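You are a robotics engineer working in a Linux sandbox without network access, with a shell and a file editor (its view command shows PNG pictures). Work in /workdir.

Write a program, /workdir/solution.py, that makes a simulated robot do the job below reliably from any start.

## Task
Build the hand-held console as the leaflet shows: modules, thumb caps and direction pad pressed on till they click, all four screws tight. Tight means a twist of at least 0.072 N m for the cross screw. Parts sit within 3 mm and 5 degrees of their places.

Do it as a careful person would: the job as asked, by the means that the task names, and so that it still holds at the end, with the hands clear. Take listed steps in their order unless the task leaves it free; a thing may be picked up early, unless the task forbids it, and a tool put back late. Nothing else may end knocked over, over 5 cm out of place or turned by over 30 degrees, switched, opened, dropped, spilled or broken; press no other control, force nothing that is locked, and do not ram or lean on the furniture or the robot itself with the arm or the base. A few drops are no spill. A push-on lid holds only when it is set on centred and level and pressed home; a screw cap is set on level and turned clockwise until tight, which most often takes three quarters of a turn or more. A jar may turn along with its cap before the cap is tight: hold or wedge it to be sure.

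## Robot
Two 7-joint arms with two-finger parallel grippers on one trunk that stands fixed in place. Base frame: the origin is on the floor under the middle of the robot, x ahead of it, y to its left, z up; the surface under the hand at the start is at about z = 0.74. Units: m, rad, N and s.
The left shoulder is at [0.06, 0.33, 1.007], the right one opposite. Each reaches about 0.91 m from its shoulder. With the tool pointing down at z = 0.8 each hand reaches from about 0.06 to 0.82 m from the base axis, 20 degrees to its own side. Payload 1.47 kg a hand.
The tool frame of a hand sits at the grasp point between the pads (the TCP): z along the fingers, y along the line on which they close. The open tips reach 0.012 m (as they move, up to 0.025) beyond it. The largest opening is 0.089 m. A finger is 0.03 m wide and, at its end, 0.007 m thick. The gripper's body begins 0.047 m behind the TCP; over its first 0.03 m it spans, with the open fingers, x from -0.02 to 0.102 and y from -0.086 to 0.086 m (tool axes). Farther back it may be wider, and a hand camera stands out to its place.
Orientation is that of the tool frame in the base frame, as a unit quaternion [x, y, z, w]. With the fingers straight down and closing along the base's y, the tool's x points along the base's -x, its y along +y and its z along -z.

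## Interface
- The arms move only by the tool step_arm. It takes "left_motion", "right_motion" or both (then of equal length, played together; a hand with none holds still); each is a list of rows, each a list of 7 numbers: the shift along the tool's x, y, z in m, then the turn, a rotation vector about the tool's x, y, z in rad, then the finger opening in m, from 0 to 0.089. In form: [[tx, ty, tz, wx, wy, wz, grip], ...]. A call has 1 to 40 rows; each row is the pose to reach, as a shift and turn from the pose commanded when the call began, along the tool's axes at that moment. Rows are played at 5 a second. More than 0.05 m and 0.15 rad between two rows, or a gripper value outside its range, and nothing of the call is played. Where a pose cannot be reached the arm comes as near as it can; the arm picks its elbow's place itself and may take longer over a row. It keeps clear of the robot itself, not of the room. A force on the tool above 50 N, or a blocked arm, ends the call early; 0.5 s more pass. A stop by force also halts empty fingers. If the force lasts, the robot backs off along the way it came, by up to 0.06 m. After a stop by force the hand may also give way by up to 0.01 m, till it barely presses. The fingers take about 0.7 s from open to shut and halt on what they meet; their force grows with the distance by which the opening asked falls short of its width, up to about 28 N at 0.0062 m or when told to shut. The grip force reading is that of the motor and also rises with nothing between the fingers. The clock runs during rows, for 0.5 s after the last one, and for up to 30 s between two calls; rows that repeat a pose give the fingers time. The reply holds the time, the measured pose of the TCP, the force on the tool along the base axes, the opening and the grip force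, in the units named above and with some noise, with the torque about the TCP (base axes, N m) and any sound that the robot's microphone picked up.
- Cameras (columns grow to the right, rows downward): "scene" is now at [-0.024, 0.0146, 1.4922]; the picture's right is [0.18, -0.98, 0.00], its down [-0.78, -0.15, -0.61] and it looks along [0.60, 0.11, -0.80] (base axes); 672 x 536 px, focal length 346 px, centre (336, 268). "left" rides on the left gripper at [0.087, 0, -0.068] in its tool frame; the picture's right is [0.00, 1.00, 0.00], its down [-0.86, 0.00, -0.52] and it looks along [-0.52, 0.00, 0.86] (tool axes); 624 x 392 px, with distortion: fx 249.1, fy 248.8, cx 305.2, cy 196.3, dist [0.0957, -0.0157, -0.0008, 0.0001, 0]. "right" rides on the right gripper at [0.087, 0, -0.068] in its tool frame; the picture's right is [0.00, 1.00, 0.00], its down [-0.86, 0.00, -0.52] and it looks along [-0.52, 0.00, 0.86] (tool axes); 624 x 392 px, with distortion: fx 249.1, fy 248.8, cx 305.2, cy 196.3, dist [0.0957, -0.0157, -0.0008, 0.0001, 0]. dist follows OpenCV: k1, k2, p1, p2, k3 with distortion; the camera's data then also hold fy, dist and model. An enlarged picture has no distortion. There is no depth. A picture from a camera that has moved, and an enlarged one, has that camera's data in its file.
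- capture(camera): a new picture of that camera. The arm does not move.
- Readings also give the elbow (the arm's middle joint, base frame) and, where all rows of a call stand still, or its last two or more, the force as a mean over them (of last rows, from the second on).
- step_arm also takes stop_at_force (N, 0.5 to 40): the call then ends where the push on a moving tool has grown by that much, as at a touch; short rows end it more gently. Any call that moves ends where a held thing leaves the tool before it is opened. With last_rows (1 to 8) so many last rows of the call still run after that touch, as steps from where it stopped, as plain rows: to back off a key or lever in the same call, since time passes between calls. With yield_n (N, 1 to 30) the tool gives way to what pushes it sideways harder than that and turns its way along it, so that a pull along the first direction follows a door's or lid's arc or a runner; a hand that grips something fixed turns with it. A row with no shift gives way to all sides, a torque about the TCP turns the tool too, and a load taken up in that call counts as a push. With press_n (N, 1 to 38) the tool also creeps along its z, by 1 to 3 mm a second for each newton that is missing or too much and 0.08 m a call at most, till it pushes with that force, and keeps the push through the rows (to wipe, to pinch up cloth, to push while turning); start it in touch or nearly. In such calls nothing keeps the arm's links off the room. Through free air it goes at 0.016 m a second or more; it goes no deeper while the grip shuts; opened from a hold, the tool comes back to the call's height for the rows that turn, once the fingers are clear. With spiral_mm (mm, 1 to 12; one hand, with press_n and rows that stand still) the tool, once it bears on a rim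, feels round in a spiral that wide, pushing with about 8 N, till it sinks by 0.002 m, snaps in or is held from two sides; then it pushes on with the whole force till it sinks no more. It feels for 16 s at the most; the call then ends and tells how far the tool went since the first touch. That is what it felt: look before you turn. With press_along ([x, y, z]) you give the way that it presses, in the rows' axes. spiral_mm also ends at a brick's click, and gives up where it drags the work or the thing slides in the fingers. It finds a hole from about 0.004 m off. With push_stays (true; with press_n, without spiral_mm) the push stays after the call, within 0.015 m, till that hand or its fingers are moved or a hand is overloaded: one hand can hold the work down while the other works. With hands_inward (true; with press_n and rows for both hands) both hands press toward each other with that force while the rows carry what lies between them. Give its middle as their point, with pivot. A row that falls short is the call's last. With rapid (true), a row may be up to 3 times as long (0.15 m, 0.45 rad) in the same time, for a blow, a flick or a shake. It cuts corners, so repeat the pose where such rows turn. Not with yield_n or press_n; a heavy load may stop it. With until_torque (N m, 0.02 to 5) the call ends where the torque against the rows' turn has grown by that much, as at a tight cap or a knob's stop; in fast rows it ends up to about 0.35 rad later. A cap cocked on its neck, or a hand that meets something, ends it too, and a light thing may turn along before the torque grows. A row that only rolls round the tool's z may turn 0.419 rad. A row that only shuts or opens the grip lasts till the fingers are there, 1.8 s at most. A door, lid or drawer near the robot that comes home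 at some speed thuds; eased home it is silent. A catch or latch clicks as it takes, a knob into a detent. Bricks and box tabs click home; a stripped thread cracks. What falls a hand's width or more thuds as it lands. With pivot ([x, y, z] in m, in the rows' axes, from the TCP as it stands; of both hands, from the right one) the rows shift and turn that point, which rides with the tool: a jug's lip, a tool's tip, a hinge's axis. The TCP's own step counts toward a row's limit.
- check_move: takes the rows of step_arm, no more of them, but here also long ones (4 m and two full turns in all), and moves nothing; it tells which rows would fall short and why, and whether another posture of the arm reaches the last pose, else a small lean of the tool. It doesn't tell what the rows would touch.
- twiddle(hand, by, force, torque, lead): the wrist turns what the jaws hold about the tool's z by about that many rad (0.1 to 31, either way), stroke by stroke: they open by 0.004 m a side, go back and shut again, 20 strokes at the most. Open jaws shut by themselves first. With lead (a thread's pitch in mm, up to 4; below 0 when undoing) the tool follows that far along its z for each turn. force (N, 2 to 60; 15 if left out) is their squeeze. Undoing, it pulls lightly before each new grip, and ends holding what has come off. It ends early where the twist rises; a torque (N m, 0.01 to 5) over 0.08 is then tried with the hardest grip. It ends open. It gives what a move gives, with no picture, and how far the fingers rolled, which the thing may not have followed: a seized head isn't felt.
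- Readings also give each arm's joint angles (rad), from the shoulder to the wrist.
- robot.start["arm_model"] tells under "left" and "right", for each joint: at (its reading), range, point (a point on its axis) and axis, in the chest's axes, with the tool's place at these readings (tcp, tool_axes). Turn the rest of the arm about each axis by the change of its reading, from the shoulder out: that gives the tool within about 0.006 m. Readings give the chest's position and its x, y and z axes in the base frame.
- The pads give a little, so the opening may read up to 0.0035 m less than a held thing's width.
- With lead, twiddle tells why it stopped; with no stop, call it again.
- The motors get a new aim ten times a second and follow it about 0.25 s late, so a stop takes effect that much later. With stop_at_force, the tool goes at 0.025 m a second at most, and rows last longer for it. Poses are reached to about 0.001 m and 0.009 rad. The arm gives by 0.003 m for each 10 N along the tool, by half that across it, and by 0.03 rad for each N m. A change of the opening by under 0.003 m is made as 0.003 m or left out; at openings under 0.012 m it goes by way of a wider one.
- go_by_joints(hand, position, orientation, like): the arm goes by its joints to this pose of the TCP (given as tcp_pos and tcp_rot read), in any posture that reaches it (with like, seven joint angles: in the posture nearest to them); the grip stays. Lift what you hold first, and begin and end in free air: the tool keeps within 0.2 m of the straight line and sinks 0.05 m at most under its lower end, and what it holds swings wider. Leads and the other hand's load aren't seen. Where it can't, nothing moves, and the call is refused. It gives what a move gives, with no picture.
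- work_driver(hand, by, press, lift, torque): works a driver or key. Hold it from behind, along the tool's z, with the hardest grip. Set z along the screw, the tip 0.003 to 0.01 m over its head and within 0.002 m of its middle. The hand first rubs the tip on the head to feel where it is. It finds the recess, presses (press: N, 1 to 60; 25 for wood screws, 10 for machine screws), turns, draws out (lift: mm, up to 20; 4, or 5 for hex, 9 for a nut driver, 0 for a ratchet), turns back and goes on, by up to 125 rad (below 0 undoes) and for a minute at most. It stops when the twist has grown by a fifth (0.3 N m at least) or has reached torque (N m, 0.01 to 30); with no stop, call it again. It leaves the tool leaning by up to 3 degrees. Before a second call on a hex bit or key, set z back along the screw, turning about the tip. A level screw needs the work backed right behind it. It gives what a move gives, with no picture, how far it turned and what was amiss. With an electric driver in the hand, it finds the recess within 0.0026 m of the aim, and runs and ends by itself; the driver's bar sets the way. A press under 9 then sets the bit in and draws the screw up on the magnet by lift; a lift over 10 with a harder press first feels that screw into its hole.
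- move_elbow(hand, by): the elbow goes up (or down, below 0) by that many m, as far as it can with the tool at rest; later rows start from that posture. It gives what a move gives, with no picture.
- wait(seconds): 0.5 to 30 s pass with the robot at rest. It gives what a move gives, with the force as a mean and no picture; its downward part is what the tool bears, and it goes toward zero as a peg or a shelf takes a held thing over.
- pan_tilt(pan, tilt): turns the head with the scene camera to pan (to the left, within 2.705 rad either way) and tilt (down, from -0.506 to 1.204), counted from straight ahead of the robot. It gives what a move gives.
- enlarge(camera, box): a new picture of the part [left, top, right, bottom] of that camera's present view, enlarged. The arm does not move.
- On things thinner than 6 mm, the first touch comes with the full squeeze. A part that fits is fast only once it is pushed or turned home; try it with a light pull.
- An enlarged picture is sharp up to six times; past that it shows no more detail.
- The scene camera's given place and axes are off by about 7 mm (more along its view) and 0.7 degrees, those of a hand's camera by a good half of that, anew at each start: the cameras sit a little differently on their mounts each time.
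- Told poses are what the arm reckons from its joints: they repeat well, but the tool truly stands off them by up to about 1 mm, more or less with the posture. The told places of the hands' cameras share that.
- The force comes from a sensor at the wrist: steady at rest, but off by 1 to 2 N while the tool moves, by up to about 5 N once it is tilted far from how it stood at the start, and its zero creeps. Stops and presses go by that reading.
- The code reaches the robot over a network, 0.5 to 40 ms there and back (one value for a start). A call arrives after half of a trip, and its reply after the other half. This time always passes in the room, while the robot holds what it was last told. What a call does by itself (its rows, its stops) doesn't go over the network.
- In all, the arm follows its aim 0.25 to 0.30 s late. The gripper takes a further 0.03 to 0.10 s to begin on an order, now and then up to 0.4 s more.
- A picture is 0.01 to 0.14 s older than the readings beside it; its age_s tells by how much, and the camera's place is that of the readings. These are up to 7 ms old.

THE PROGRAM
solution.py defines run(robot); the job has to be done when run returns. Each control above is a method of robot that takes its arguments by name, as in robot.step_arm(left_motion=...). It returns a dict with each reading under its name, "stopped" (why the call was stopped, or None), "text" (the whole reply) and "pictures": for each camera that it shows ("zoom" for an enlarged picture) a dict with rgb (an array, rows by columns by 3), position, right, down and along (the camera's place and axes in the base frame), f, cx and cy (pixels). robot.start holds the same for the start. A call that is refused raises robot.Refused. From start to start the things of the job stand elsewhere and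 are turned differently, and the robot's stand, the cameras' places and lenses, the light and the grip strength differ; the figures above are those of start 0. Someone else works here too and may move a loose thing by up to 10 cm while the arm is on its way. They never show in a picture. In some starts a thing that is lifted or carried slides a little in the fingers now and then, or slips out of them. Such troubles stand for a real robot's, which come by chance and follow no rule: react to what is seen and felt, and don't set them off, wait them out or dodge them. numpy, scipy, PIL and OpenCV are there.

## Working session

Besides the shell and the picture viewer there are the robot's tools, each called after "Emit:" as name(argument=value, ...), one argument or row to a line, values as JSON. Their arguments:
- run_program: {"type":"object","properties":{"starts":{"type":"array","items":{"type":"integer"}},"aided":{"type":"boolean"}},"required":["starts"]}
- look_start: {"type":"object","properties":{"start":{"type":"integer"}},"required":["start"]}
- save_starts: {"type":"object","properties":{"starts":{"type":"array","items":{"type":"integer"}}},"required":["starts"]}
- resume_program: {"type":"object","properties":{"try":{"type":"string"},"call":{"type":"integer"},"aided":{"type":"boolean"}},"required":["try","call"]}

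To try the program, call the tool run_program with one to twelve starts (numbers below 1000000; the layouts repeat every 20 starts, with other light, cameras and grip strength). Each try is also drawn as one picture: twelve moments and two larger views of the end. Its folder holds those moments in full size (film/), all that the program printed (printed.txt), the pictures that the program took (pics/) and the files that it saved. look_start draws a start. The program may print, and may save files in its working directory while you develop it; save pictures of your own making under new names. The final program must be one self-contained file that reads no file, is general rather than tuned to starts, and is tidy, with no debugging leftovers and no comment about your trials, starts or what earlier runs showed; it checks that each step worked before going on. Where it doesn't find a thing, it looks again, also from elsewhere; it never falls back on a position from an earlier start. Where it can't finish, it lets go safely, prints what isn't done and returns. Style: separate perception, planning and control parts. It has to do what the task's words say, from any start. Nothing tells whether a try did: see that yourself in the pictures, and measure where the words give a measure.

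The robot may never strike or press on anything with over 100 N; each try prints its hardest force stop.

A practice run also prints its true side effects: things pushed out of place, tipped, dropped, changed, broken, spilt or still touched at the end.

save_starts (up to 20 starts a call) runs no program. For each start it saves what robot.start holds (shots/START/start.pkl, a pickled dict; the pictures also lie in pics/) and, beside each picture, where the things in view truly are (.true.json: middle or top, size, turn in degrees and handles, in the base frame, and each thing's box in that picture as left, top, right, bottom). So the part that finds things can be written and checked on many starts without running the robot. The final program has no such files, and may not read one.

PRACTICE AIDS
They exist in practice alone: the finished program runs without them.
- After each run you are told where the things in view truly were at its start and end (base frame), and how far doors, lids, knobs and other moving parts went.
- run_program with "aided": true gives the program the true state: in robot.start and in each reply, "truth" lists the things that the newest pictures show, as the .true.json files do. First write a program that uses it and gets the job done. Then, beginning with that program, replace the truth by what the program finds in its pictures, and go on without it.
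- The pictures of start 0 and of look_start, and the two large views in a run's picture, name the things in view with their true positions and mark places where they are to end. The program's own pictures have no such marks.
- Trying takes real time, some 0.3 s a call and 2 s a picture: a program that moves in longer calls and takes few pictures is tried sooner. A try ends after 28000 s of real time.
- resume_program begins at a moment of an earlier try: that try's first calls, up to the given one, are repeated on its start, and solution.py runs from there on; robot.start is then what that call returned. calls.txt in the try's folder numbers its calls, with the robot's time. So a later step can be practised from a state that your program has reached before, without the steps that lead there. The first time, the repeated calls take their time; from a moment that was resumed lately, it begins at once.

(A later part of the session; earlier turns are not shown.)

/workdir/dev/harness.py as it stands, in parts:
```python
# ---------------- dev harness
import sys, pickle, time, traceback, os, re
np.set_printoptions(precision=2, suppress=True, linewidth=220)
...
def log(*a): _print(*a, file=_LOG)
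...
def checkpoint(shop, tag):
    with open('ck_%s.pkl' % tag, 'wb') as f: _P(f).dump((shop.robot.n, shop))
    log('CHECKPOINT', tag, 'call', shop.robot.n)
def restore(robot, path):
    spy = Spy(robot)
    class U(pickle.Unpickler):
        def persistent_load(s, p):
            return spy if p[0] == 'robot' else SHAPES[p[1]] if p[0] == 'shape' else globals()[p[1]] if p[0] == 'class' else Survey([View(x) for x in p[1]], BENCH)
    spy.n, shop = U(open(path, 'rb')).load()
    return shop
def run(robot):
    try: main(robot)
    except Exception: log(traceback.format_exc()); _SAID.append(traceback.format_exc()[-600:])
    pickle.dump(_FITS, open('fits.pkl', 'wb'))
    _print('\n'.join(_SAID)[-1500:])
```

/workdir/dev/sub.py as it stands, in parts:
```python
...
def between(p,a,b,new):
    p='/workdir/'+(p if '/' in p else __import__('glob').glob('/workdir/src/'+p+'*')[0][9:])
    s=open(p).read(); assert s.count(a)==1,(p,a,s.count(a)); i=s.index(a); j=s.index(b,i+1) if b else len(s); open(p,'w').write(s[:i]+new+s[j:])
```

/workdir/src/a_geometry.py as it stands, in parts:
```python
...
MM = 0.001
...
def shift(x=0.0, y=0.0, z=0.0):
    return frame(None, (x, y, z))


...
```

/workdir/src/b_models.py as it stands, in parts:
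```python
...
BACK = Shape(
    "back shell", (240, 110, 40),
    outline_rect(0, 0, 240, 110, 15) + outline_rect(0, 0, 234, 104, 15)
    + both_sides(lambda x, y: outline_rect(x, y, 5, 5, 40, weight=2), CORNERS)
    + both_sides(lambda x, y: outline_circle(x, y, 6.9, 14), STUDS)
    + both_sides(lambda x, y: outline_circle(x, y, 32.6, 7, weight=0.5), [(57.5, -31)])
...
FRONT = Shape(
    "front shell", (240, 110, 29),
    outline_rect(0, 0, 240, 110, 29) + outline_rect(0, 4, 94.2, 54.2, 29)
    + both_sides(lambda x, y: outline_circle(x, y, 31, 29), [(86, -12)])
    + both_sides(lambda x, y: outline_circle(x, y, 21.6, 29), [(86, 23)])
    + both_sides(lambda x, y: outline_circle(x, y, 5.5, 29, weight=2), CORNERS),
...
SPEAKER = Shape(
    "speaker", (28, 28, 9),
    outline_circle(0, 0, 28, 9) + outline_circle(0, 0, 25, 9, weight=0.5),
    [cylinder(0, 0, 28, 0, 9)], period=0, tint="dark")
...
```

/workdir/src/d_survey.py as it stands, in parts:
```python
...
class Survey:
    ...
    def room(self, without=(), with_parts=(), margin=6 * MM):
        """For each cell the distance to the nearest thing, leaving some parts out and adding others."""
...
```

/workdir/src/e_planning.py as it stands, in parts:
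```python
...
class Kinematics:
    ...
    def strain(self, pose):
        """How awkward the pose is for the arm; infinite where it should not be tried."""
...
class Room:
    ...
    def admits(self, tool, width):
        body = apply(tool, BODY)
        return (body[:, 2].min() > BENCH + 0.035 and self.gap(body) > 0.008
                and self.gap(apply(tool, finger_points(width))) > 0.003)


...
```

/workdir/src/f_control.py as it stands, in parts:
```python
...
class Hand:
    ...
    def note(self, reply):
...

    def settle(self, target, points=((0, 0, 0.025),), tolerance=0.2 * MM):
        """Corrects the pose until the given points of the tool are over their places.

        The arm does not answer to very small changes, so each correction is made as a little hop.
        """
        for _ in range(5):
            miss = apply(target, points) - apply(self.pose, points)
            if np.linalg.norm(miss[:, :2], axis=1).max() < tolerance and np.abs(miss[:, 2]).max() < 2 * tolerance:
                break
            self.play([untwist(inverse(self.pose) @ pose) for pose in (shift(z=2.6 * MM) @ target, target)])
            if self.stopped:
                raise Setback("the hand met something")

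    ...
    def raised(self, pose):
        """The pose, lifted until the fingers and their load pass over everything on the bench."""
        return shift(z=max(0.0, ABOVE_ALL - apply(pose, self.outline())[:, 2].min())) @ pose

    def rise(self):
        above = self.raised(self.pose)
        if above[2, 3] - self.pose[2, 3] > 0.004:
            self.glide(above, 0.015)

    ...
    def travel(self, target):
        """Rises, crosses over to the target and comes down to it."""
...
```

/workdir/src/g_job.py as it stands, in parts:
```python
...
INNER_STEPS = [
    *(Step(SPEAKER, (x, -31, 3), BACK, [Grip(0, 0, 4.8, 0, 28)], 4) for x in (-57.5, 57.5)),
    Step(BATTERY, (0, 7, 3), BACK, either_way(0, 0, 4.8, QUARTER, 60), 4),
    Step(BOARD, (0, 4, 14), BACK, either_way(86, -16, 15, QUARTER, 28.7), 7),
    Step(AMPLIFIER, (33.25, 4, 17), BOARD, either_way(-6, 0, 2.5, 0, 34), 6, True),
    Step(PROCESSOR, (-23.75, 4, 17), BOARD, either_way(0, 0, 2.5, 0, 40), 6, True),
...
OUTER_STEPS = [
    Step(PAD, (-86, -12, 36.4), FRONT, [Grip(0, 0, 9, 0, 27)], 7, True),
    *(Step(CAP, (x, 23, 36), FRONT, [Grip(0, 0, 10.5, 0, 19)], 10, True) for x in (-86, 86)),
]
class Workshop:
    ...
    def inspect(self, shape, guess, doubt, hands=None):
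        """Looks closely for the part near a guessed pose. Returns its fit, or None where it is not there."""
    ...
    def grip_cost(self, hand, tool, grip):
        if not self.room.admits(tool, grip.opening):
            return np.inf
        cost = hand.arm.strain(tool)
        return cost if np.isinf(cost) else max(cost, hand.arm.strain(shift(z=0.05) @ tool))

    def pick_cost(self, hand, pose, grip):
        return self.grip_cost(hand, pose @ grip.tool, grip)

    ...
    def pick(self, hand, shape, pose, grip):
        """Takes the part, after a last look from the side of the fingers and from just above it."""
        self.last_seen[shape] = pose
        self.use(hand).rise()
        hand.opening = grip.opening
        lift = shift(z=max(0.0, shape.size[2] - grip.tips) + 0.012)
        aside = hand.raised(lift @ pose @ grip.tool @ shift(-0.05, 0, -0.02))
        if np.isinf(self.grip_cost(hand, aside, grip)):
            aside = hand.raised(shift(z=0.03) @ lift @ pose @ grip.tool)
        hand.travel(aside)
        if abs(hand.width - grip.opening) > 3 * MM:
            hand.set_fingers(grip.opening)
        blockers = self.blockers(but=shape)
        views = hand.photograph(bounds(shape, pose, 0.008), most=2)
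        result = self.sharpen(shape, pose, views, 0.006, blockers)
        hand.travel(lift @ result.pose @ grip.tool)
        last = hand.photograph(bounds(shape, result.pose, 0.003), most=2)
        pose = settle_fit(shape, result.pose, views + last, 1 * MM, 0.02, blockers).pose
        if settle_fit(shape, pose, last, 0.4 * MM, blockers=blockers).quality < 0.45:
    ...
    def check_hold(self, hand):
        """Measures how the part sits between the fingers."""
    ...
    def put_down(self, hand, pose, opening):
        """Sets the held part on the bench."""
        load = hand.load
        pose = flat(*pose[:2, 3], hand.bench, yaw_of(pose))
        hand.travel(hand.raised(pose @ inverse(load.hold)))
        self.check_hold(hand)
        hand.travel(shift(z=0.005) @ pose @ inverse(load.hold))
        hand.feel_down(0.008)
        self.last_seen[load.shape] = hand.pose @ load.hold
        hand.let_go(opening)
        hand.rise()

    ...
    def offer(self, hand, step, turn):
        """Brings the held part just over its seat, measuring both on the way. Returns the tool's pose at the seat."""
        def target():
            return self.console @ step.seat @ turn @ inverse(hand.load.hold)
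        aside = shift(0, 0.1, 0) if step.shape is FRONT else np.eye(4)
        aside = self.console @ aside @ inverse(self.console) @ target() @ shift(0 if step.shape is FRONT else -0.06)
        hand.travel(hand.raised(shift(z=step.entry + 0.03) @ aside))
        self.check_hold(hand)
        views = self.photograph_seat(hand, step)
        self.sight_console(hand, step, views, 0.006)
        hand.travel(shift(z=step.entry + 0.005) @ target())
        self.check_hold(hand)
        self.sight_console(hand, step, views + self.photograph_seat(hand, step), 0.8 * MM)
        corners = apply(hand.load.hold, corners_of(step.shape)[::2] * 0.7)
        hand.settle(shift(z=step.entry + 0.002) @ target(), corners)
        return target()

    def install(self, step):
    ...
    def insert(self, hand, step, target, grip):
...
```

```bash
cd /workdir && grep -n "CHECKPOINT" runs/011_start0/log.txt; sed -n '/CHECKPOINT setup/,$p' runs/011_start0/log.txt | cut -c1-260 | head -120
```

```text
87:CHECKPOINT setup call 79
145:CHECKPOINT 0 call 124
CHECKPOINT setup call 79
> install speaker [69s]
> find speaker [69s]
> candidates speaker [69s]
> inspect speaker (460.0 -310.6 739.8 yaw 0.0 tilt 0.1)  [70s]
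  #80 t97 r1.6 go_b r [0.27 0.26 0.04 2.07 0.26 0.88 0.11]  p [ 516.  -144.5  852.2] F [-0.2  0.   0.1] M [-0.01 -0.04 -0.03] w88.9 g0  
  #81 t100 r1.0 go_b r [-0.21  0.05 -0.04  2.4   0.5   0.84 -2.17]  p [ 458.7 -366.5  835.9] F [-0.3  0.2 -0.4] M [ 0.01 -0.06 -0.05] w88.9 g0  
    recognise speaker [82, 83] (460.1 -310.1 737.6 yaw -0.0 tilt 0.0) q0.99 s119 rating 0.99 moved 
    best_turn speaker [84] (459.8 -309.9 737.6 yaw 0.0 tilt 0.0) q1.00 s60 rating 1.00 moved [-0.32  0.19 -0.02 -0.33 -0.52 -0.  ]
> choose speaker (459.8 -309.9 737.6 yaw 0.0 tilt 0.0)    [74s]
> pick right speaker (459.8 -309.9 737.6 yaw 0.0 tilt 0.0)  [74s]
  #85 t104 r0.9 go_b r [ 0.04 -0.12  0.02  2.66  0.    0.6   0.06]  p [ 410.6 -309.   819.6] F [ 0.  -0.2  0. ] M [ 0.02 -0.01 -0.01] w88.9 g0  
  #86 t106 r0.5 step r 2x[ 0.  0.  0.  0.  0.  0. 40.]  p [ 410.5 -308.9  819.6] F [-0.1  0.  -0.1] M [ 0.01 -0.02 -0.01] w40.5 g0  
    track speaker [87] (459.7 -310.1 737.7 yaw 0.0 tilt 0.0) q0.98 s59  moved [-0.13 -0.19  0.15 -0.16 -0.66 -0.  ]
  #88 t106 r0.2 step r 1x[  0.03   0.   -11.47   0.     0.     0.    40.  ]  p [ 409.9 -309.   831.5] F [ 0.   0.  -0.2] M [ 0.01 -0.02 -0.02] w40.5 g0  
  #89 t107 r0.3 step r 2x[50.71  0.31  0.57  0.25 -1.58  0.82 40.  ]  p [ 461.1 -309.1  830.6] F [ 0.7 -0.4  0. ] M [ 0.06  0.08 -0.03] w40.5 g0  
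  #90 t110 r0.6 step r 5x[-0.5   0.15 45.89  0.25  0.43 -1.18 40.  ] {'stop_at_force': 5} p [ 459.5 -309.4  784.5] F [ 0.  -0.4  0.2] M [ 0.06  0.01 -0.01] w40.5 g0  
    settle_fit speaker [87, 91] (459.9 -310.0 738.5 yaw -0.0 tilt 0.8) q0.91 s110  moved [  0.27   0.03   0.73   1.07 -12.85  -0.  ]
    settle_fit speaker [91] (459.7 -310.0 738.2 yaw -0.0 tilt 0.6) q0.86 s51  moved [-0.26  0.03 -0.23  0.24  2.61 -0.  ]
  #92 t111 r0.3 step r 2x[ 0.87 -0.09 -0.85  0.65 12.35  0.91 40.  ]  p [ 461.4 -309.2  785.6] F [-0.2 -0.2  0.1] M [ 0.03 -0.03 -0.01] w40.5 g0  
  #93 t112 r0.3 step r 2x[-1.04  0.11  0.24  0.65  2.35  0.92 40.  ]  p [ 459.7 -309.4  785.4] F [ 0.  -0.1  0. ] M [ 0.02 -0.01 -0.01] w40.5 g0  
  #94 t113 r0.3 step r 2x[ 0.66 -0.09  0.06 -1.34 -5.65  0.91 40.  ]  p [ 460.8 -309.1  785.1] F [0.1 0.1 0. ] M [-0.02  0.02 -0.01] w40.5 g0  
  #95 t115 r0.7 step r 11x[-0.58  0.21 15.95  0.65  4.35  0.91 40.  ] {'stop_at_force': 3.5} p [ 461.  -309.3  769.4] F [-0.2 -0.1  0.1] M [ 0.02 -0.03 -0.01] w40.5 g0  
  #96 t117 r0.6 step r 2x[ 0.  0.  0.  0.  0.  0. 20.]  p [ 460.8 -309.3  769.4] F [ 0.1 -0.1  0.2] M [ 0.01  0.01 -0.01] w27.5 g27  
  #97 t118 r0.6 step r 3x[ 0.11 -0.01 -6.    0.    0.    0.   20.  ]  p [ 460.5 -309.5  775.5] F [-0.3 -0.1 -0.1] M [ 0.02 -0.05 -0.01] w27.5 g28  
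  #98 t120 r0.6 step r 5x[  1.3   -0.14 -61.64   0.     0.     0.    20.  ]  p [ 460.6 -309.5  837. ] F [-0.2 -0.1  0. ] M [ 0.02 -0.03 -0.01] w27.5 g27  
> offer right speaker (0.0 0.0 0.0 yaw 90.0 tilt 0.0) [81s]
  #99 t122 r0.9 go_b r [ 0.53  0.23  0.03  2.16 -0.01  0.74  0.58]  p [473.  -71.  837.6] F [-0.2 -0.3 -0.2] M [ 0.05 -0.04 -0.02] w27.5 g27  
  #100 t124 r0.8 go_b r [ 0.85  0.76  0.02  1.32 -0.02  1.05  0.9 ]  p [483.2 168.3 837.3] F [-0.1 -0.2 -0.2] M [ 0.05 -0.02  0.  ] w27.5 g27  
> check_hold right [82s]
    fit speaker [101] (481.5 167.2 806.0 yaw -1.4 tilt 0.2) q0.84 s46  moved [-0.25 -0.43 -0.16 -1.79  3.95  0.  ]
> sight_console right speaker   [84s]
    track back shell [102, 103] (571.6 107.9 737.8 yaw -91.7 tilt 0.2) q0.90 s224  moved [ 0.17  0.41 -0.34 -0.29  3.96 -1.25]
  #104 t125 r0.6 step r 3x[60.69 -0.51  0.29  4.75  2.69  4.65 20.  ]  p [543.5 166.2 836.7] F [ 0.   0.  -0.1] M [ 0.01 -0.03 -0.02] w27.5 g27  
  #105 t129 r1.3 step r 6x[ 0.09 -1.04 55.34  4.82  4.66 -5.36 20.  ] {'stop_at_force': 5} p [544.4 168.8 782.1] F [ 0.2  0.  -0.1] M [ 0.    0.03 -0.01] w27.5 g27  
> check_hold right [86s]
    fit speaker [106] (543.0 168.2 750.7 yaw -1.5 tilt 0.6) q0.81 s44  moved [-0.13  0.03 -0.08  1.62  4.23 -0.  ]
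> sight_console right speaker   [87s]
    settle_fit back shell [102, 103, 107] (571.5 107.9 737.6 yaw -91.7 tilt 0.2) q0.81 s289  moved [-0.   -0.04 -0.18 -0.62  0.09  0.06]
  #108 t130 r0.4 step r 2x[-0.68  1.8   3.88 -6.09  1.57  3.68 20.  ]  p [543.5 167.1 777.9] F [0.  0.1 0.1] M [-0.02  0.    0.  ] w27.5 g27  
  #109 t131 r0.4 step r 2x[ 0.22  0.03 -0.29  1.93 -0.56 -6.26 20.  ]  p [543.4 167.3 778.1] F [ 0.1  0.1 -0.1] M [-0.01  0.01 -0.01] w27.5 g27  
  #110 t132 r0.5 step r 2x[ 0.33  0.23 -0.09  1.88 -0.54  3.73 20.  ]  p [544.5 167.1 778.3] F [ 0.  -0.4 -0.4] M [ 0.06 -0.01 -0.01] w27.5 g27  
  #111 t133 r0.4 step r 2x[-0.78  0.06  0.1  -6.09  1.57  3.68 20.  ]  p [543.9 166.6 778.4] F [-0.1  0.1  0.1] M [-0.02 -0.01 -0.01] w27.5 g27  
  #112 t134 r0.5 step r 2x[-0.2  -0.46  0.21  1.92 -0.56 -4.26 20.  ]  p [543.4 167.9 778. ] F [ 0.1 -0.2 -0.1] M [ 0.04  0.02 -0.01] w27.5 g28  
> insert right speaker (542.8 166.5 770.9 yaw -1.6 tilt 179.2)  [89s]
  #113 t135 r0.4 step r 2x[ 0.  0.  0.  0.  0.  0. 20.]  p [543.3 167.8 777.8] F [-0.1  0.  -0.1] M [ 0.   -0.02 -0.01] w27.5 g28  
  #114 t138 r1.1 step r 12x[-0.1   0.03  7.11  0.    0.    0.   20.  ] {'stop_at_force': 3.0} p [543.4 167.9 773.4] F [ 0.  -0.1 -0.1] M [ 0.01  0.   -0.02] w27.5 g28 stopped in row 12 (right hand): the force on the tool changed by as much as was asked; the co
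  #115 t139 r0.5 step r 2x[ 0.  0.  0.  0.  0.  0. 20.]  p [543.4 167.8 773.9] F [0.2 0.  0. ] M [ 0.    0.02 -0.01] w27.5 g27  
short by 1.71
  #116 t140 r0.3 step r 2x[ 0.  0.  0.  0.  0.  0. 35.]  p [543.4 167.8 773.9] F [0.1 0.1 0.3] M [-0.01  0.01 -0.01] w34.3 g0  
  #117 t142 r0.4 step r 5x[  0.16  -0.04 -12.     0.     0.     0.    35.  ]  p [543.4 167.4 786. ] F [-0.4 -0.2 -0.2] M [ 0.03 -0.06 -0.01] w34.3 g0  
  #118 t143 r0.4 step r 4x[  0.62  -0.26 -45.91   0.     0.     0.    35.  ]  p [543.3 167.3 831.9] F [-0.3  0.1 -0.1] M [-0.02 -0.05 -0.01] w34.3 g0  
> verify right speaker (0.0 0.0 0.0 yaw 90.0 tilt 0.0) [92s]
  #119 t144 r0.3 step r 1x[  0.13  -0.04 -10.     0.     0.     0.    89.  ]  p [543.4 167.7 841.6] F [ 0.   0.  -0.1] M [-0.01  0.    0.  ] w88.9 g0  
  #122 t146 r0.4 step r 4x[-69.67  -0.11 -10.27  -0.87  -1.24  -0.19  89.  ]  p [472.8 168.8 850.6] F [ 0.3 -0.4  0. ] M [0.05 0.05 0.01] w88.9 g0  
    settle_fit speaker [120, 121, 123, 124] (543.0 166.7 742.7 yaw -1.7 tilt 1.8) q0.75 s181  moved [  0.78   0.44   1.81  -1.96 -31.43  -0.08]
    settle_fit back shell [120, 121, 123, 124] (571.9 108.4 737.9 yaw -91.7 tilt 0.3) q0.71 s168  moved [-0.54  0.38  0.3  -1.32 -0.23  0.55]
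seated speaker [  0.42  -0.08   1.47  -1.74 -32.75  -0.64] 0.75 0.71
CHECKPOINT 0 call 124
> install speaker [94s]
> find speaker [94s]
> candidates speaker [94s]
> inspect speaker (460.0 -310.6 739.8 yaw 0.0 tilt 0.1)  [95s]
  #125 t149 r0.9 go_b r [ 0.43  0.19  0.02  2.19  0.28  0.81 -0.55]  p [466.6 -98.1 843.7] F [ 0.1 -0.3  0.1] M [ 0.04  0.   -0.02] w88.9 g0  
  #126 t152 r0.8 go_b r [-0.06  0.05 -0.19  2.4   0.51  0.84 -2.17]  p [ 459.  -366.   836.3] F [-0.1  0.   0.4] M [ 0.   -0.04 -0.03] w88.9 g0  
    recognise speaker [127, 128] (478.3 -292.5 738.1 yaw 0.0 tilt 0.0) q0.03 s3 rating 0.01 moved 
> inspect speaker (662.3 -200.0 739.9 yaw 0.0 tilt 0.2)  [98s]
  #129 t154 r0.7 go_b r [ 0.08  0.14 -0.02  2.32  0.2   0.56 -0.96]  p [ 534.1 -288.4  837.2] F [ 0.1  0.1 -0.1] M [-0.02 -0.01 -0.01] w88.9 g0  
  #130 t156 r0.7 go_b r [ 0.21  0.3   0.01  2.22 -0.01  0.25  0.  ]  p [ 607.7 -210.9  836.2] F [0.5 0.3 0. ] M [-0.03  0.06  0.  ] w88.9 g0  
    recognise speaker [131, 132] (664.1 -199.3 737.9 yaw 0.0 tilt 0.0) q0.97 s106 rating 0.97 moved 
    best_turn speaker [133] (664.0 -199.5 737.8 yaw -0.0 tilt 0.0) q0.99 s59 rating 0.99 moved [-0.09 -0.19 -0.12  0.3  -0.11  0.  ]
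> choose speaker (664.0 -199.5 737.8 yaw -0.0 tilt 0.0)    [100s]
> pick right speaker (664.0 -199.5 737.8 yaw -0.0 tilt 0.0)  [100s]
  #134 t158 r0.5 go_b r [ 0.26  0.5  -0.03  1.8   0.02  0.83  0.22]  p [ 614.7 -198.5  819.8] F [-0.1 -0.1  0.1] M [ 0.01 -0.01 -0.01] w88.9 g0  
  #135 t159 r0.4 step r 2x[ 0.  0.  0.  0.  0.  0. 40.]  p [ 614.7 -198.4  819.9] F [-0.1 -0.4 -0.2] M [ 0.07 -0.02  0.  ] w39.6 g0  
    track speaker [136] (663.8 -199.6 737.9 yaw -0.0 tilt 0.0) q0.99 s60  moved [-0.15 -0.11  0.16  0.02 -0.75 -0.  ]
  #137 t160 r0.3 step r 1x[  0.04  -0.02 -11.18   0.     0.     0.    40.  ]  p [ 614.5 -199.2  831.2] F [ 0.2 -0.3  0.4] M [ 0.04  0.03 -0.02] w39.6 g0  
  #138 t161 r0.3 step r 2x[50.2  -0.13  0.38 -2.19 -2.56  3.05 40.  ]  p [ 665.1 -199.2  830.7] F [-0.3 -0.1  0.3] M [ 0.03 -0.06 -0.01] w39.6 g0  
  #139 t164 r0.7 step r 5x[-0.1  -0.27 45.92 -0.19  7.44 -6.95 40.  ] {'stop_at_force': 5} p [ 664.7 -198.6  784.3] F [-0.1 -0.2  0.4] M [ 0.04 -0.02 -0.01] w39.6 g0  
    settle_fit speaker [136, 140] (664.0 -199.7 738.3 yaw -0.0 tilt 0.5) q0.95 s114  moved [ 0.16 -0.08  0.42 -0.19 -7.68 -0.  ]
    settle_fit speaker [140] (663.8 -199.9 738.2 yaw 0.0 tilt 0.4) q0.87 s52  moved [-0.18 -0.16 -0.19  0.63  1.5   0.  ]
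  #141 t164 r0.3 step r 2x[ 0.19  0.54 -0.93 -2.43  5.96  2.42 40.  ]  p [ 664.9 -199.   785.5] F [0.2 0.  0.2] M [ 0.01  0.03 -0.01] w39.6 g0  
  #142 t167 r0.9 step r 11x[-0.21  0.05 16.47  5.58 -4.03  0.45 40.  ] {'stop_at_force': 3.5} p [ 665.  -199.4  769.4] F [-0.4  0.   0.7] M [ 0.02 -0.03  0.01] w39.6 g0  
  #143 t169 r0.9 step r 2x[ 0.  0.  0.  0.  0.  0. 20.]  p [ 666.  -198.9  771.2] F [0.3 0.2 4.2] M [ 0.03  0.03 -0.02] w27.9 g27  
  #144 t170 r0.6 step r 3x[ 0.04 -0.03 -6.    0.    0.    0.   20.  ]  p [ 664.6 -199.4  774.3] F [ 0.1 -0.1 -0.3] M [ 0.02  0.01 -0.01] w27.9 g27  
  #145 t172 r0.8 step r 5x[  0.16  -0.27 -64.62   0.     0.     0.    20.  ]  p [ 664.5 -199.4  839.5] F [-0.3 -0.2 -0.3] M [ 0.04 -0.05  0.  ] w27.9 g27  
> offer right speaker (0.0 0.0 0.0 yaw 90.0 tilt 0.0) [107s]
  #146 t174 r1.0 go_b r [0.73 0.47 0.01 1.78 0.01 0.88 0.76]  p [482.3  53.4 839.1] F [ 0.  -0.2 -0.5] M [ 0.03 -0.01  0.  ] w27.9 g27  
> check_hold right [108s]
    fit speaker [147] (480.5 52.4 806.4 yaw -1.5 tilt 2.1) q0.86 s49  moved [  0.43  -0.7   -0.05 -40.43  -6.56  -0.  ]
> sight_console right speaker   [110s]
    track back shell [148, 149] (570.9 108.2 737.8 yaw -91.6 tilt 0.1) q0.89 s223  moved [ 0.29 -0.99 -0.1  -1.09 -1.19  1.43]
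  #150 t176 r0.9 step r 2x[57.99  0.44 -0.03 34.93 -3.52  0.3  20.  ]  p [539.3  52.3 839.2] F [ 0.  -0.2 -0.3] M [ 0.04 -0.01 -0.01] w27.9 g27  
  #151 t179 r1.3 step r 6x[ 1.46  3.16 56.47  2.97 -1.1   0.43 20.  ] {'stop_at_force': 5} p [539.9  51.  782.7] F [ 0.1 -0.1  0.1] M [0.   0.02 0.  ] w27.9 g28  
> check_hold right [113s]
    fit speaker [152] (538.0 50.8 749.8 yaw -1.5 tilt 0.5) q0.81 s46  moved [-0.06  0.01 -0.02 -2.48  4.21  0.  ]
> sight_console right speaker   [114s]
    settle_fit back shell [148, 149, 153] (571.0 108.2 737.9 yaw -91.6 tilt 0.1) q0.87 s312  moved [ 0.    0.03  0.06  1.1  -0.32  0.11]
  #154 t180 r0.5 step r 2x[-0.24 -0.22  2.85  4.22  5.09  0.48 20.  ]  p [539.9  51.8 779.8] F [ 0.   0.1 -0.2] M [-0.01 -0.01 -0.01] w27.9 g27  
  #155 t181 r0.5 step r 2x[-0.24  0.45 -0.09 -5.88 -2.77  0.68 20.  ]  p [540.2  51.5 779.7] F [ 0.   0.2 -0.4] M [-0.03 -0.02 -0.01] w27.9 g27  
  #156 t182 r0.5 step r 2x[-0.55  0.16 -0.16  4.19  3.1   0.52 20.  ]  p [539.3  51.  779.8] F [ 0.2  0.3 -0.1] M [-0.04  0.02  0.  ] w27.9 g27  
  #157 t183 r0.3 step r 2x[ 0.34 -0.36 -0.04 -5.88 -2.77  0.68 20.  ]  p [540.1  51.2 780.4] F [ 0.  -0.1 -0.4] M [ 0.01 -0.01 -0.01] w19.6 g0 stopped in row 2 (right hand): the held thing left the tool; the commanded pose is now the measured one STOP:stopped 
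Traceback (most recent call last):
  File "solution.py", line 1655, in run
    try: main(robot)
         ~~~~^^^^^^^
  File "solution.py", line 1663, in main
    shop.install(step); checkpoint(shop, k)
    ~~~~~~~~~~~~^^^^^^
  File "solution.py", line 1615, in g
    return f(s, *a, **k)
  File "solution.py", line 1511, in install
    target = self.offer(hand, step, turn)
  File "solution.py", line 1615, in g
    return f(s, *a, **k)
  File "solution.py", line 1500, in offer
    hand.settle(shift(z=step.entry + 0.002) @ target(), corners)
    ~~~~~~~~~~~^^^^^^^^^^^^^^^^^^^^^^^^^^^^^^^^^^^^^^^^^^^^^^^^^
  File "solution.py", line 1122, in settle
    self.play([untwist(inverse(self.pose) @ pose) for pose in (shift(z=2.6 * MM) @ target, target)])
```

View /workdir/runs/011_start0/film.png

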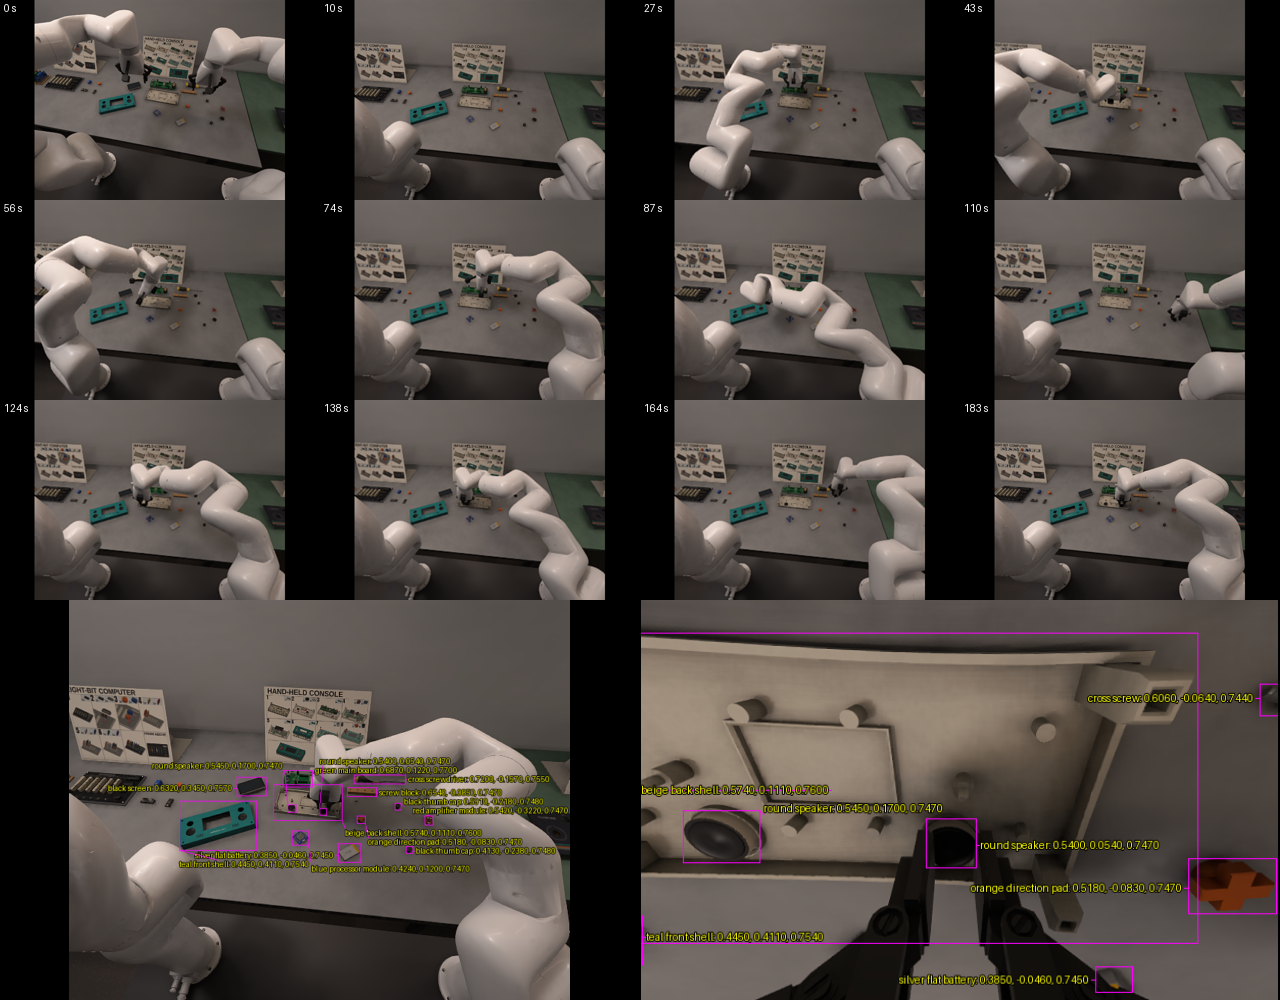

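```bash
cd /workdir && tail -4 runs/011_start0/calls.txt | cut -c1-200; sed -n '78,81p' runs/011_start0/calls.txt | cut -c1-200; sed -n '1,86p' runs/011_start0/log.txt | grep -v "track\|  fit" | cut -c1-200 | tail -50
```

```text
154 180.3 s step_arm
155 181.3 s step_arm
156 182.3 s step_arm
157 183.0 s step_arm
78 91.0 s enlarge
79 91.0 s enlarge
80 97.1 s go_by_joints
81 100.4 s go_by_joints
> find back shell [9s]
> candidates back shell [9s]
> inspect back shell (572.3 105.5 736.7 yaw -92.4 tilt 1.0)  [10s]
  #15 t16 r1.2 go_b l [-0.22 -0.73  0.    2.69 -0.04  1.    0.19]  p [360.5 403.5 972.2] F [ 0.3  0.4 -0.2] M [-0.07  0.05  0.01] w88.9 g0  
  #16 t18 r0.6 go_b l [ 0.37 -0.08  0.04  2.33  0.01  0.52 -0.01]  p [521.1 127.8 946.1] F [ 0.1 -0.3  0.5] M [0.06 0.04 0.04] w88.9 g0  
    recognise back shell [17, 18] (570.2 107.2 735.6 yaw -91.7 tilt 0.2) q0.89 s725 rating 0.89 moved 
    best_turn back shell [19, 20] (570.1 107.2 735.7 yaw -91.7 tilt 0.2) q0.88 s669 rating 0.88 moved [-0.01 -0.03  0.06  0.14  0.31 -0.05]
> calibrate left (570.1 107.2 735.7 yaw -91.7 tilt 0.2) [18s]
  #21 t23 r0.3 step l 2x[ 0.  0.  0.  0.  0.  0. 89.]  p [521.2 127.9 945.6] F [ 0.4 -0.3  0.4] M [0.05 0.09 0.02] w88.9 g0  
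  #22 t27 r1.2 go_b l [ 0.3   0.98  0.04  0.89  0.09  1.62 -2.82]  p [625.9 106.9 841.4] F [0.  0.2 0.4] M [-0.01 -0.03 -0.01] w88.9 g0  
    mount [0. 0. 0. 0. 0. 0.] (577.6 106.8 735.6 yaw -91.7 tilt 0.2) [0.]
  #25 t29 r0.5 go_b l [ 0.    1.05  0.08  0.84  0.46  1.75 -2.33]  p [641.3 179.7 853.1] F [ 0.6 -0.8 -0.5] M [ 0.11  0.12 -0.14] w88.9 g0  
    mount [-1.66 -2.45 -0.63  6.61 -1.61  1.49] (573.7 104.9 735.9 yaw -91.7 tilt 0.2) [0.09 0.1 ]
  #28 t32 r0.8 go_b l [-0.02  0.37 -0.01  2.01  0.9   1.02 -2.19]  p [569.  209.9 853.3] F [ 0.1  0.  -0.2] M [ 0.02  0.03 -0.03] w88.9 g0  
    mount [-0.11 -2.05 -5.19  4.14 -1.63  4.7 ] (573.9 106.6 740.3 yaw -91.9 tilt 0.0) [0.11 0.78 0.12]
  #32 t36 r0.7 go_b l [ 0.25  0.41 -0.04  1.84  0.46  1.02 -1.64]  p [567.6 145.1 859.1] F [-0.3  0.1 -0.2] M [ 0.   -0.02 -0.01] w88.9 g0  
  #33 t37 r0.4 go_b l [ 0.45  0.42  0.01  1.79 -0.    0.92 -1.11]  p [567.1  78.4 863.5] F [-0.2 -0.4  0.3] M [ 0.04 -0.02  0.  ] w88.9 g0  
    mount [-0.58 -2.43 -3.55  3.38 -2.19  6.87] (573.9 106.1 738.7 yaw -92.0 tilt 0.0) [0.12 0.56 0.59 0.1 ]
  #36 t43 r1.3 go_b l [ 0.52  0.16 -0.06  2.37 -0.53  0.32  0.94]  p [513.2 107.2 840.8] F [ 0.5 -0.2  0.3] M [0.02 0.1  0.04] w88.9 g0  
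    mount [-0.81 -2.26 -3.53  3.21 -1.65  8.29] (574.1 106.3 738.7 yaw -92.1 tilt 0.0) [0.37 0.53 0.41 0.23 0.11]
  #39 t46 r0.8 go_b l [ 0.5   0.46 -0.01  1.72  0.01  0.95  2.06]  p [568.6  57.2 862.6] F [ 0.1 -0.1 -0.1] M [0.02 0.   0.  ] w88.9 g0  
    mount [-0.77 -2.28 -3.72  3.43 -1.57  7.67] (574.1 106.2 738.9 yaw -92.1 tilt 0.0) [0.23 0.63 0.4  0.24 0.22 0.23]
  #42 t50 r0.8 go_b l [ 0.62  0.72  0.01  1.32 -0.26  1.37  2.2 ]  p [568.5  31.9 858.7] F [0.5 0.1 0.1] M [-0.03  0.05  0.04] w88.9 g0  
  #43 t51 r0.6 go_b l [ 0.8   1.13 -0.06  0.7  -0.47  1.83  2.33]  p [569.    6.  852.5] F [1.3 0.7 0.2] M [-0.12  0.11  0.16] w88.9 g0  
    mount [-0.71 -2.15 -3.98  3.48 -1.61  7.62] (574.1 106.3 739.2 yaw -92.1 tilt 0.0) [0.24 0.69 0.38 0.33 0.17 0.29 0.48]
> calibrate right (574.1 106.3 739.2 yaw -92.1 tilt 0.0) [42s]
  #47 t56 r1.0 go_b l [ 0.49  0.34  0.01  1.84 -0.29  1.42  2.06]  p [475.6 175.6 889.1] F [ 0.6 -0.2  0.6] M [-0.02  0.04  0.04] w88.9 g0  
  #48 t58 r0.7 go_b l [ 0.07 -0.19 -0.    2.34 -0.16  1.31  1.49]  p [383.8 344.  926.3] F [0.8 0.4 0.2] M [-0.06  0.09  0.02] w88.9 g0  
  #49 t61 r0.7 go_b l [-1.2  -0.33  0.01  2.28  0.01  1.2   0.  ]  p [ 199.3  680.1 1000.2] F [0.5 0.1 0.4] M [0.   0.07 0.  ] w88.9 g0  
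  #50 t62 r0.2 step r 2x[ 0.  0.  0.  0.  0.  0. 89.]  p [ 199.9 -679.9 1000. ] F [-0.1 -0.3  0.3] M [ 0.05 -0.02 -0.01] w88.9 g0  
  #51 t63 r0.5 go_b r [-0.59 -0.65 -0.02  2.62 -0.01  1.18 -0.48]  p [ 295.7 -493.3  966.9] F [-0.1 -0.4  0.3] M [ 0.06 -0.04 -0.01] w88.9 g0  
  #52 t65 r0.4 go_b r [ 0.07 -0.44 -0.01  2.56 -0.    1.01 -0.9 ]  p [ 391.7 -306.8  933. ] F [ 0.1 -0.4 -0.3] M [ 0.08  0.01 -0.01] w88.9 g0  
  #53 t66 r0.4 go_b r [ 0.34  0.1   0.12  2.12 -0.01  0.92 -1.59]  p [ 487.8 -119.6  900. ] F [-0.3 -0.2  0.5] M [ 0.03 -0.06  0.  ] w88.9 g0  
  #54 t68 r0.5 go_b r [ 0.63  0.75  0.02  1.25 -0.02  1.15 -2.48]  p [583.3  66.3 865.9] F [-0.2 -0.6 -0.1] M [ 0.05 -0.03 -0.01] w88.9 g0  
    mount [0. 0. 0. 0. 0. 0.] (573.0 109.2 736.3 yaw -91.9 tilt 0.4) [0.]
  #57 t71 r0.8 go_b r [ 0.38  0.48  0.04  1.86  1.02  0.77 -1.92]  p [574.3   3.9 856.9] F [-0.2  0.5  0.3] M [-0.06 -0.06 -0.06] w88.9 g0  
    mount [ 1.55 -0.37 -0.6   1.97 -7.23 -1.72] (572.2 109.3 736.0 yaw -92.0 tilt 0.2) [0.26 0.22]
  #61 t74 r0.8 go_b r [ 0.63  0.68  0.02  1.37 -0.01  1.09 -0.92]  p [573.3  55.7 867.8] F [-0.3  0.   0.1] M [ 0.   -0.06 -0.02] w88.9 g0  
    mount [ 0.21 -0.19 -2.79  0.07 -4.73 -7.8 ] (571.3 108.2 738.0 yaw -91.6 tilt 0.1) [0.3  0.32 0.39]
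  #64 t77 r0.7 go_b r [ 0.67  0.37  0.01  2.01 -0.32  0.4  -0.17]  p [537.4  45.2 863. ] F [0.  0.4 0.2] M [-0.03 -0.03 -0.02] w88.9 g0  
  #65 t78 r0.4 go_b r [ 0.52  0.32  0.07  2.38 -0.42 -0.28  0.24]  p [501.8  34.5 857.3] F [0.4 0.4 0.4] M [-0.05  0.01 -0.02] w88.9 g0  
    mount [ 0.07  0.02 -2.8   0.97 -3.88 -7.09] (571.4 108.3 738.1 yaw -91.7 tilt 0.0) [0.32 0.34 0.42 0.07]
  #68 t82 r0.8 go_b r [ 0.71  0.36  0.    2.12 -0.38  0.18  0.66]  p [510.6  71.  852.1] F [0.6 0.2 0.3] M [-0.01  0.05  0.01] w88.9 g0  
  #69 t83 r0.5 go_b r [ 0.83  0.53 -0.01  1.77 -0.46  0.64  1.17]  p [518.9 107.4 846.2] F [ 0.   0.1 -0.1] M [ 0.   -0.03  0.  ] w88.9 g0  
    mount [-0.34  0.15 -3.01  1.25 -2.56 -7.63] (571.2 108.2 738.2 yaw -91.6 tilt 0.0) [0.48 0.23 0.42 0.19 0.32]
  #72 t87 r1.0 go_b r [ 1.1   1.09 -0.04  0.8  -0.66  1.52  2.  ]  p [502.  179.9 858.1] F [ 0.5 -0.4 -1.3] M [-0.05  0.    0.  ] w88.9 g0  
    mount [-0.26  0.16 -3.2   1.   -3.19 -7.19] (571.2 108.1 738.2 yaw -91.6 tilt 0.0) [0.58 0.13 0.56 0.28 0.17 0.38]
  #75 t90 r0.7 go_b r [ 0.89  0.91 -0.02  1.   -0.33  1.37  2.11]  p [537.9 129.7 864.7] F [ 0.6 -0.6  0.1] M [ 0.09  0.1  -0.02] w88.9 g0  
  #76 t91 r0.4 go_b r [ 0.68  0.74 -0.01  1.26  0.01  1.15  2.24]  p [573.1  77.9 868.2] F [-0.3  0.1  0.5] M [-0.01 -0.05 -0.01] w88.9 g0  
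    mount [-0.41  0.11 -3.07  0.63 -2.48 -7.51] (571.2 108.1 738.1 yaw -91.6 tilt 0.0) [0.62 0.14 0.52 0.29 0.18 0.37 0.16]
```

```bash
cd /workdir && python3 - <<'E'
import sys; sys.path.insert(0,'dev'); from sub import *
sub('f_','tolerance=0.2 * MM):','tolerance=0.35 * MM):')
sub('f_','for _ in range(5):\n            miss','for _ in range(3):\n            miss')
sub('dev/harness.py','def run(robot):\n    try','''def resume(robot, path, n=None):
    shop = restore(robot, glob.glob('/workdir/runs/' + path)[0])
    if n: shop.robot.n = n
    if 'left_tcp_pos' in robot.start:
        for h in shop.hands: h.note(robot.start)
    return shop
def run(robot):\n    try''')
sub('dev/harness.py','import sys, pickle,','import sys, glob, pickle,')
E
cat > dev/m3.py <<'E'
def main(robot):
    shop = resume(robot, '011*/ck_0.pkl', 157)
    log(list(robot.start))
    shop.fitted.append((SPEAKER, INNER_STEPS[1].seat)); shop.last_seen = {}
    h = shop.hands[1]; h.opening = 0.03; h.rise()
    shop.console = shop.inspect(BACK, shop.console, 0.01, [h]).pose
    for k, step in list(enumerate(INNER_STEPS + OUTER_STEPS))[2:]:
        shop.install(step); checkpoint(shop, k)
E
./mk m3
```

```text
(no output)
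```

Emit:
resume_program(
  try="011_start0",
  call=157,
)

```text
start 0: the program ran to its end; ended at 209 s after 23 calls; force stops 0; side effects: hand battery is still touched; picture: runs/012_start0/film.png
truly, at the start (base frame, m): beige back shell middle [0.573, 0.107, 0.76], turned -92.0 degrees; silver flat battery middle [0.385, -0.046, 0.745], turned 127.0 degrees; green main board middle [0.687, 0.122, 0.77], turned -90.0 degrees; black screen middle [0.632, 0.345, 0.757], turned -59.0 degrees; teal front shell middle [0.445, 0.411, 0.754], turned -63.0 degrees; round speaker middle [0.665, -0.201, 0.744], turned 134.0 degrees; round speaker middle [0.461, -0.31, 0.744], turned 36.0 degrees; blue processor module middle [0.424, 0.12, 0.747], turned -41.0 degrees; red amplifier module middle [0.542, -0.322, 0.747], turned -96.0 degrees; black thumb cap middle [0.591, -0.218, 0.748], turned -160.0 degrees; black thumb cap middle [0.413, -0.238, 0.748], turned -40.0 degrees; orange direction pad middle [0.518, -0.083, 0.747], turned 12.0 degrees; cross screw middle [0.656, -0.18, 0.744], turned 110.0 degrees; cross screw middle [0.765, -0.036, 0.744], turned -73.0 degrees; cross screw middle [0.606, -0.064, 0.744], turned 72.0 degrees; screw block middle [0.654, -0.085, 0.747], turned -90.0 degrees
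truly, at the end (base frame, m): beige back shell middle [0.574, 0.111, 0.76], turned -92.0 degrees; silver flat battery middle [0.386, -0.046, 0.816], turned 127.0 degrees; green main board middle [0.687, 0.122, 0.77], turned -90.0 degrees; black screen middle [0.632, 0.345, 0.757], turned -59.0 degrees; teal front shell middle [0.445, 0.411, 0.754], turned -63.0 degrees; round speaker middle [0.54, 0.054, 0.747], turned 135.0 degrees; round speaker middle [0.545, 0.17, 0.747], turned 33.0 degrees; blue processor module middle [0.424, 0.12, 0.747], turned -41.0 degrees; red amplifier module middle [0.542, -0.322, 0.747], turned -96.0 degrees; black thumb cap middle [0.591, -0.218, 0.748], turned -160.0 degrees; black thumb cap middle [0.413, -0.238, 0.748], turned -40.0 degrees; orange direction pad middle [0.518, -0.083, 0.747], turned 12.0 degrees; cross screw middle [0.649, -0.184, 0.744], turned 143.0 degrees; cross screw middle [0.606, -0.064, 0.744], turned 72.0 degrees; screw block middle [0.654, -0.085, 0.747], turned -90.0 degrees; cross screwdriver middle [0.72, -0.157, 0.755], turned -91.0 degrees
tion.py", line 1615, in g
    return f(s, *a, **k)
  File "solution.py", line 1511, in install
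    target = self.offer(hand, step, turn)
  File "solution.py", line 1615, in g
    return f(s, *a, **k)
  File "solution.py", line 1492, in offer
    hand.travel(hand.raised(shift(z=step.entry + 0.03) @ aside))
    ~~~~~~~~~~~^^^^^^^^^^^^^^^^^^^^^^^^^^^^^^^^^^^^^^^^^^^^^^^^^
  File "solution.py", line 1177, in travel
    self.swing(above)
    ~~~~~~~~~~^^^^^^^
  File "solution.py", line 1149, in swing
    raise Setback("the arm does not reach there")
<run_path>.Setback: the arm does not reach there
```

```bash
cd /workdir && python3 - <<'E'
import sys; sys.path.insert(0,'dev'); from sub import *
sub('g_','hand.arm.strain(shift(z=0.05) @ tool))','hand.arm.strain(shift(z=0.07) @ tool))')
sub('g_','''    def pick_cost(self''','''    def first_within_reach(self, hand, poses):
        """The first of the poses that the hand can take over the things on the bench, or else the last."""
        poses = [hand.raised(pose) for pose in poses]
        return next((pose for pose in poses if self.room.admits(pose, hand.opening) and hand.arm.strain(pose) < 3), poses[-1])

    def pick_cost(self''')
between('g_','        aside = hand.raised(lift @ pose @ grip.tool @ shift(-0.05','        if abs(hand.width - grip.opening)','''        hand.travel(self.first_within_reach(hand, [lift @ pose @ grip.tool @ shift(-back, 0, -0.02)
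                                                   for back in (0.05, 0.025, 0)]))
''')
between('g_','        aside = shift(0, 0.1, 0) if','        self.check_hold(hand)','''        ways = [(0, 0.1), (0, -0.1), (0, 0.06), (0, -0.06)] if step.shape is FRONT else [(-0.06, 0), (-0.04, 0), (-0.02, 0)]
        hand.travel(self.first_within_reach(hand, [shift(z=step.entry + 0.03) @ target() @ shift(*way)
                                                   for way in ways + [(0, 0)]]))
''')
sub('dev/harness.py','_SAID.append(traceback.format_exc()[-600:])','_SAID.append(" < ".join(f.name for f in traceback.extract_tb(sys.exc_info()[2])[::-1] if f.name != "g") + " " + repr(sys.exc_info()[1]))')
E
./mk m3
```

```text
(no output)
```

Emit:
resume_program(
  try="011_start0",
  call=157,
)

```text
start 0: the program ran to its end; ended at 201 s after 19 calls; force stops 0; side effects: none; picture: runs/013_start0/film.png
truly, at the start (base frame, m): beige back shell middle [0.573, 0.107, 0.76], turned -92.0 degrees; silver flat battery middle [0.385, -0.046, 0.745], turned 127.0 degrees; green main board middle [0.687, 0.122, 0.77], turned -90.0 degrees; black screen middle [0.632, 0.345, 0.757], turned -59.0 degrees; teal front shell middle [0.445, 0.411, 0.754], turned -63.0 degrees; round speaker middle [0.665, -0.201, 0.744], turned 134.0 degrees; round speaker middle [0.461, -0.31, 0.744], turned 36.0 degrees; blue processor module middle [0.424, 0.12, 0.747], turned -41.0 degrees; red amplifier module middle [0.542, -0.322, 0.747], turned -96.0 degrees; black thumb cap middle [0.591, -0.218, 0.748], turned -160.0 degrees; black thumb cap middle [0.413, -0.238, 0.748], turned -40.0 degrees; orange direction pad middle [0.518, -0.083, 0.747], turned 12.0 degrees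; cross screw middle [0.656, -0.18, 0.744], turned 110.0 degrees; cross screw middle [0.765, -0.036, 0.744], turned -73.0 degrees; cross screw middle [0.606, -0.064, 0.744], turned 72.0 degrees; screw block middle [0.654, -0.085, 0.747], turned -90.0 degrees
truly, at the end (base frame, m): beige back shell middle [0.574, 0.111, 0.76], turned -92.0 degrees; silver flat battery middle [0.385, -0.046, 0.745], turned 127.0 degrees; green main board middle [0.687, 0.122, 0.77], turned -90.0 degrees; black screen middle [0.632, 0.345, 0.757], turned -59.0 degrees; teal front shell middle [0.445, 0.411, 0.754], turned -63.0 degrees; round speaker middle [0.54, 0.054, 0.747], turned 135.0 degrees; round speaker middle [0.545, 0.17, 0.747], turned 33.0 degrees; blue processor module middle [0.424, 0.12, 0.747], turned -41.0 degrees; black thumb cap middle [0.591, -0.218, 0.748], turned -160.0 degrees; black thumb cap middle [0.413, -0.238, 0.748], turned -40.0 degrees; orange direction pad middle [0.518, -0.083, 0.747], turned 12.0 degrees; screw block middle [0.654, -0.085, 0.747], turned -90.0 degrees; cross screwdriver middle [0.72, -0.157, 0.755], turned -91.0 degrees; processor chip middle [0.524, 0.715, 0.749], turned -90.0 degrees; black memory chip middle [0.524, 0.63, 0.745], turned 0.0 degrees
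pick < install < main < run Setback('the battery is no longer where it was')
```

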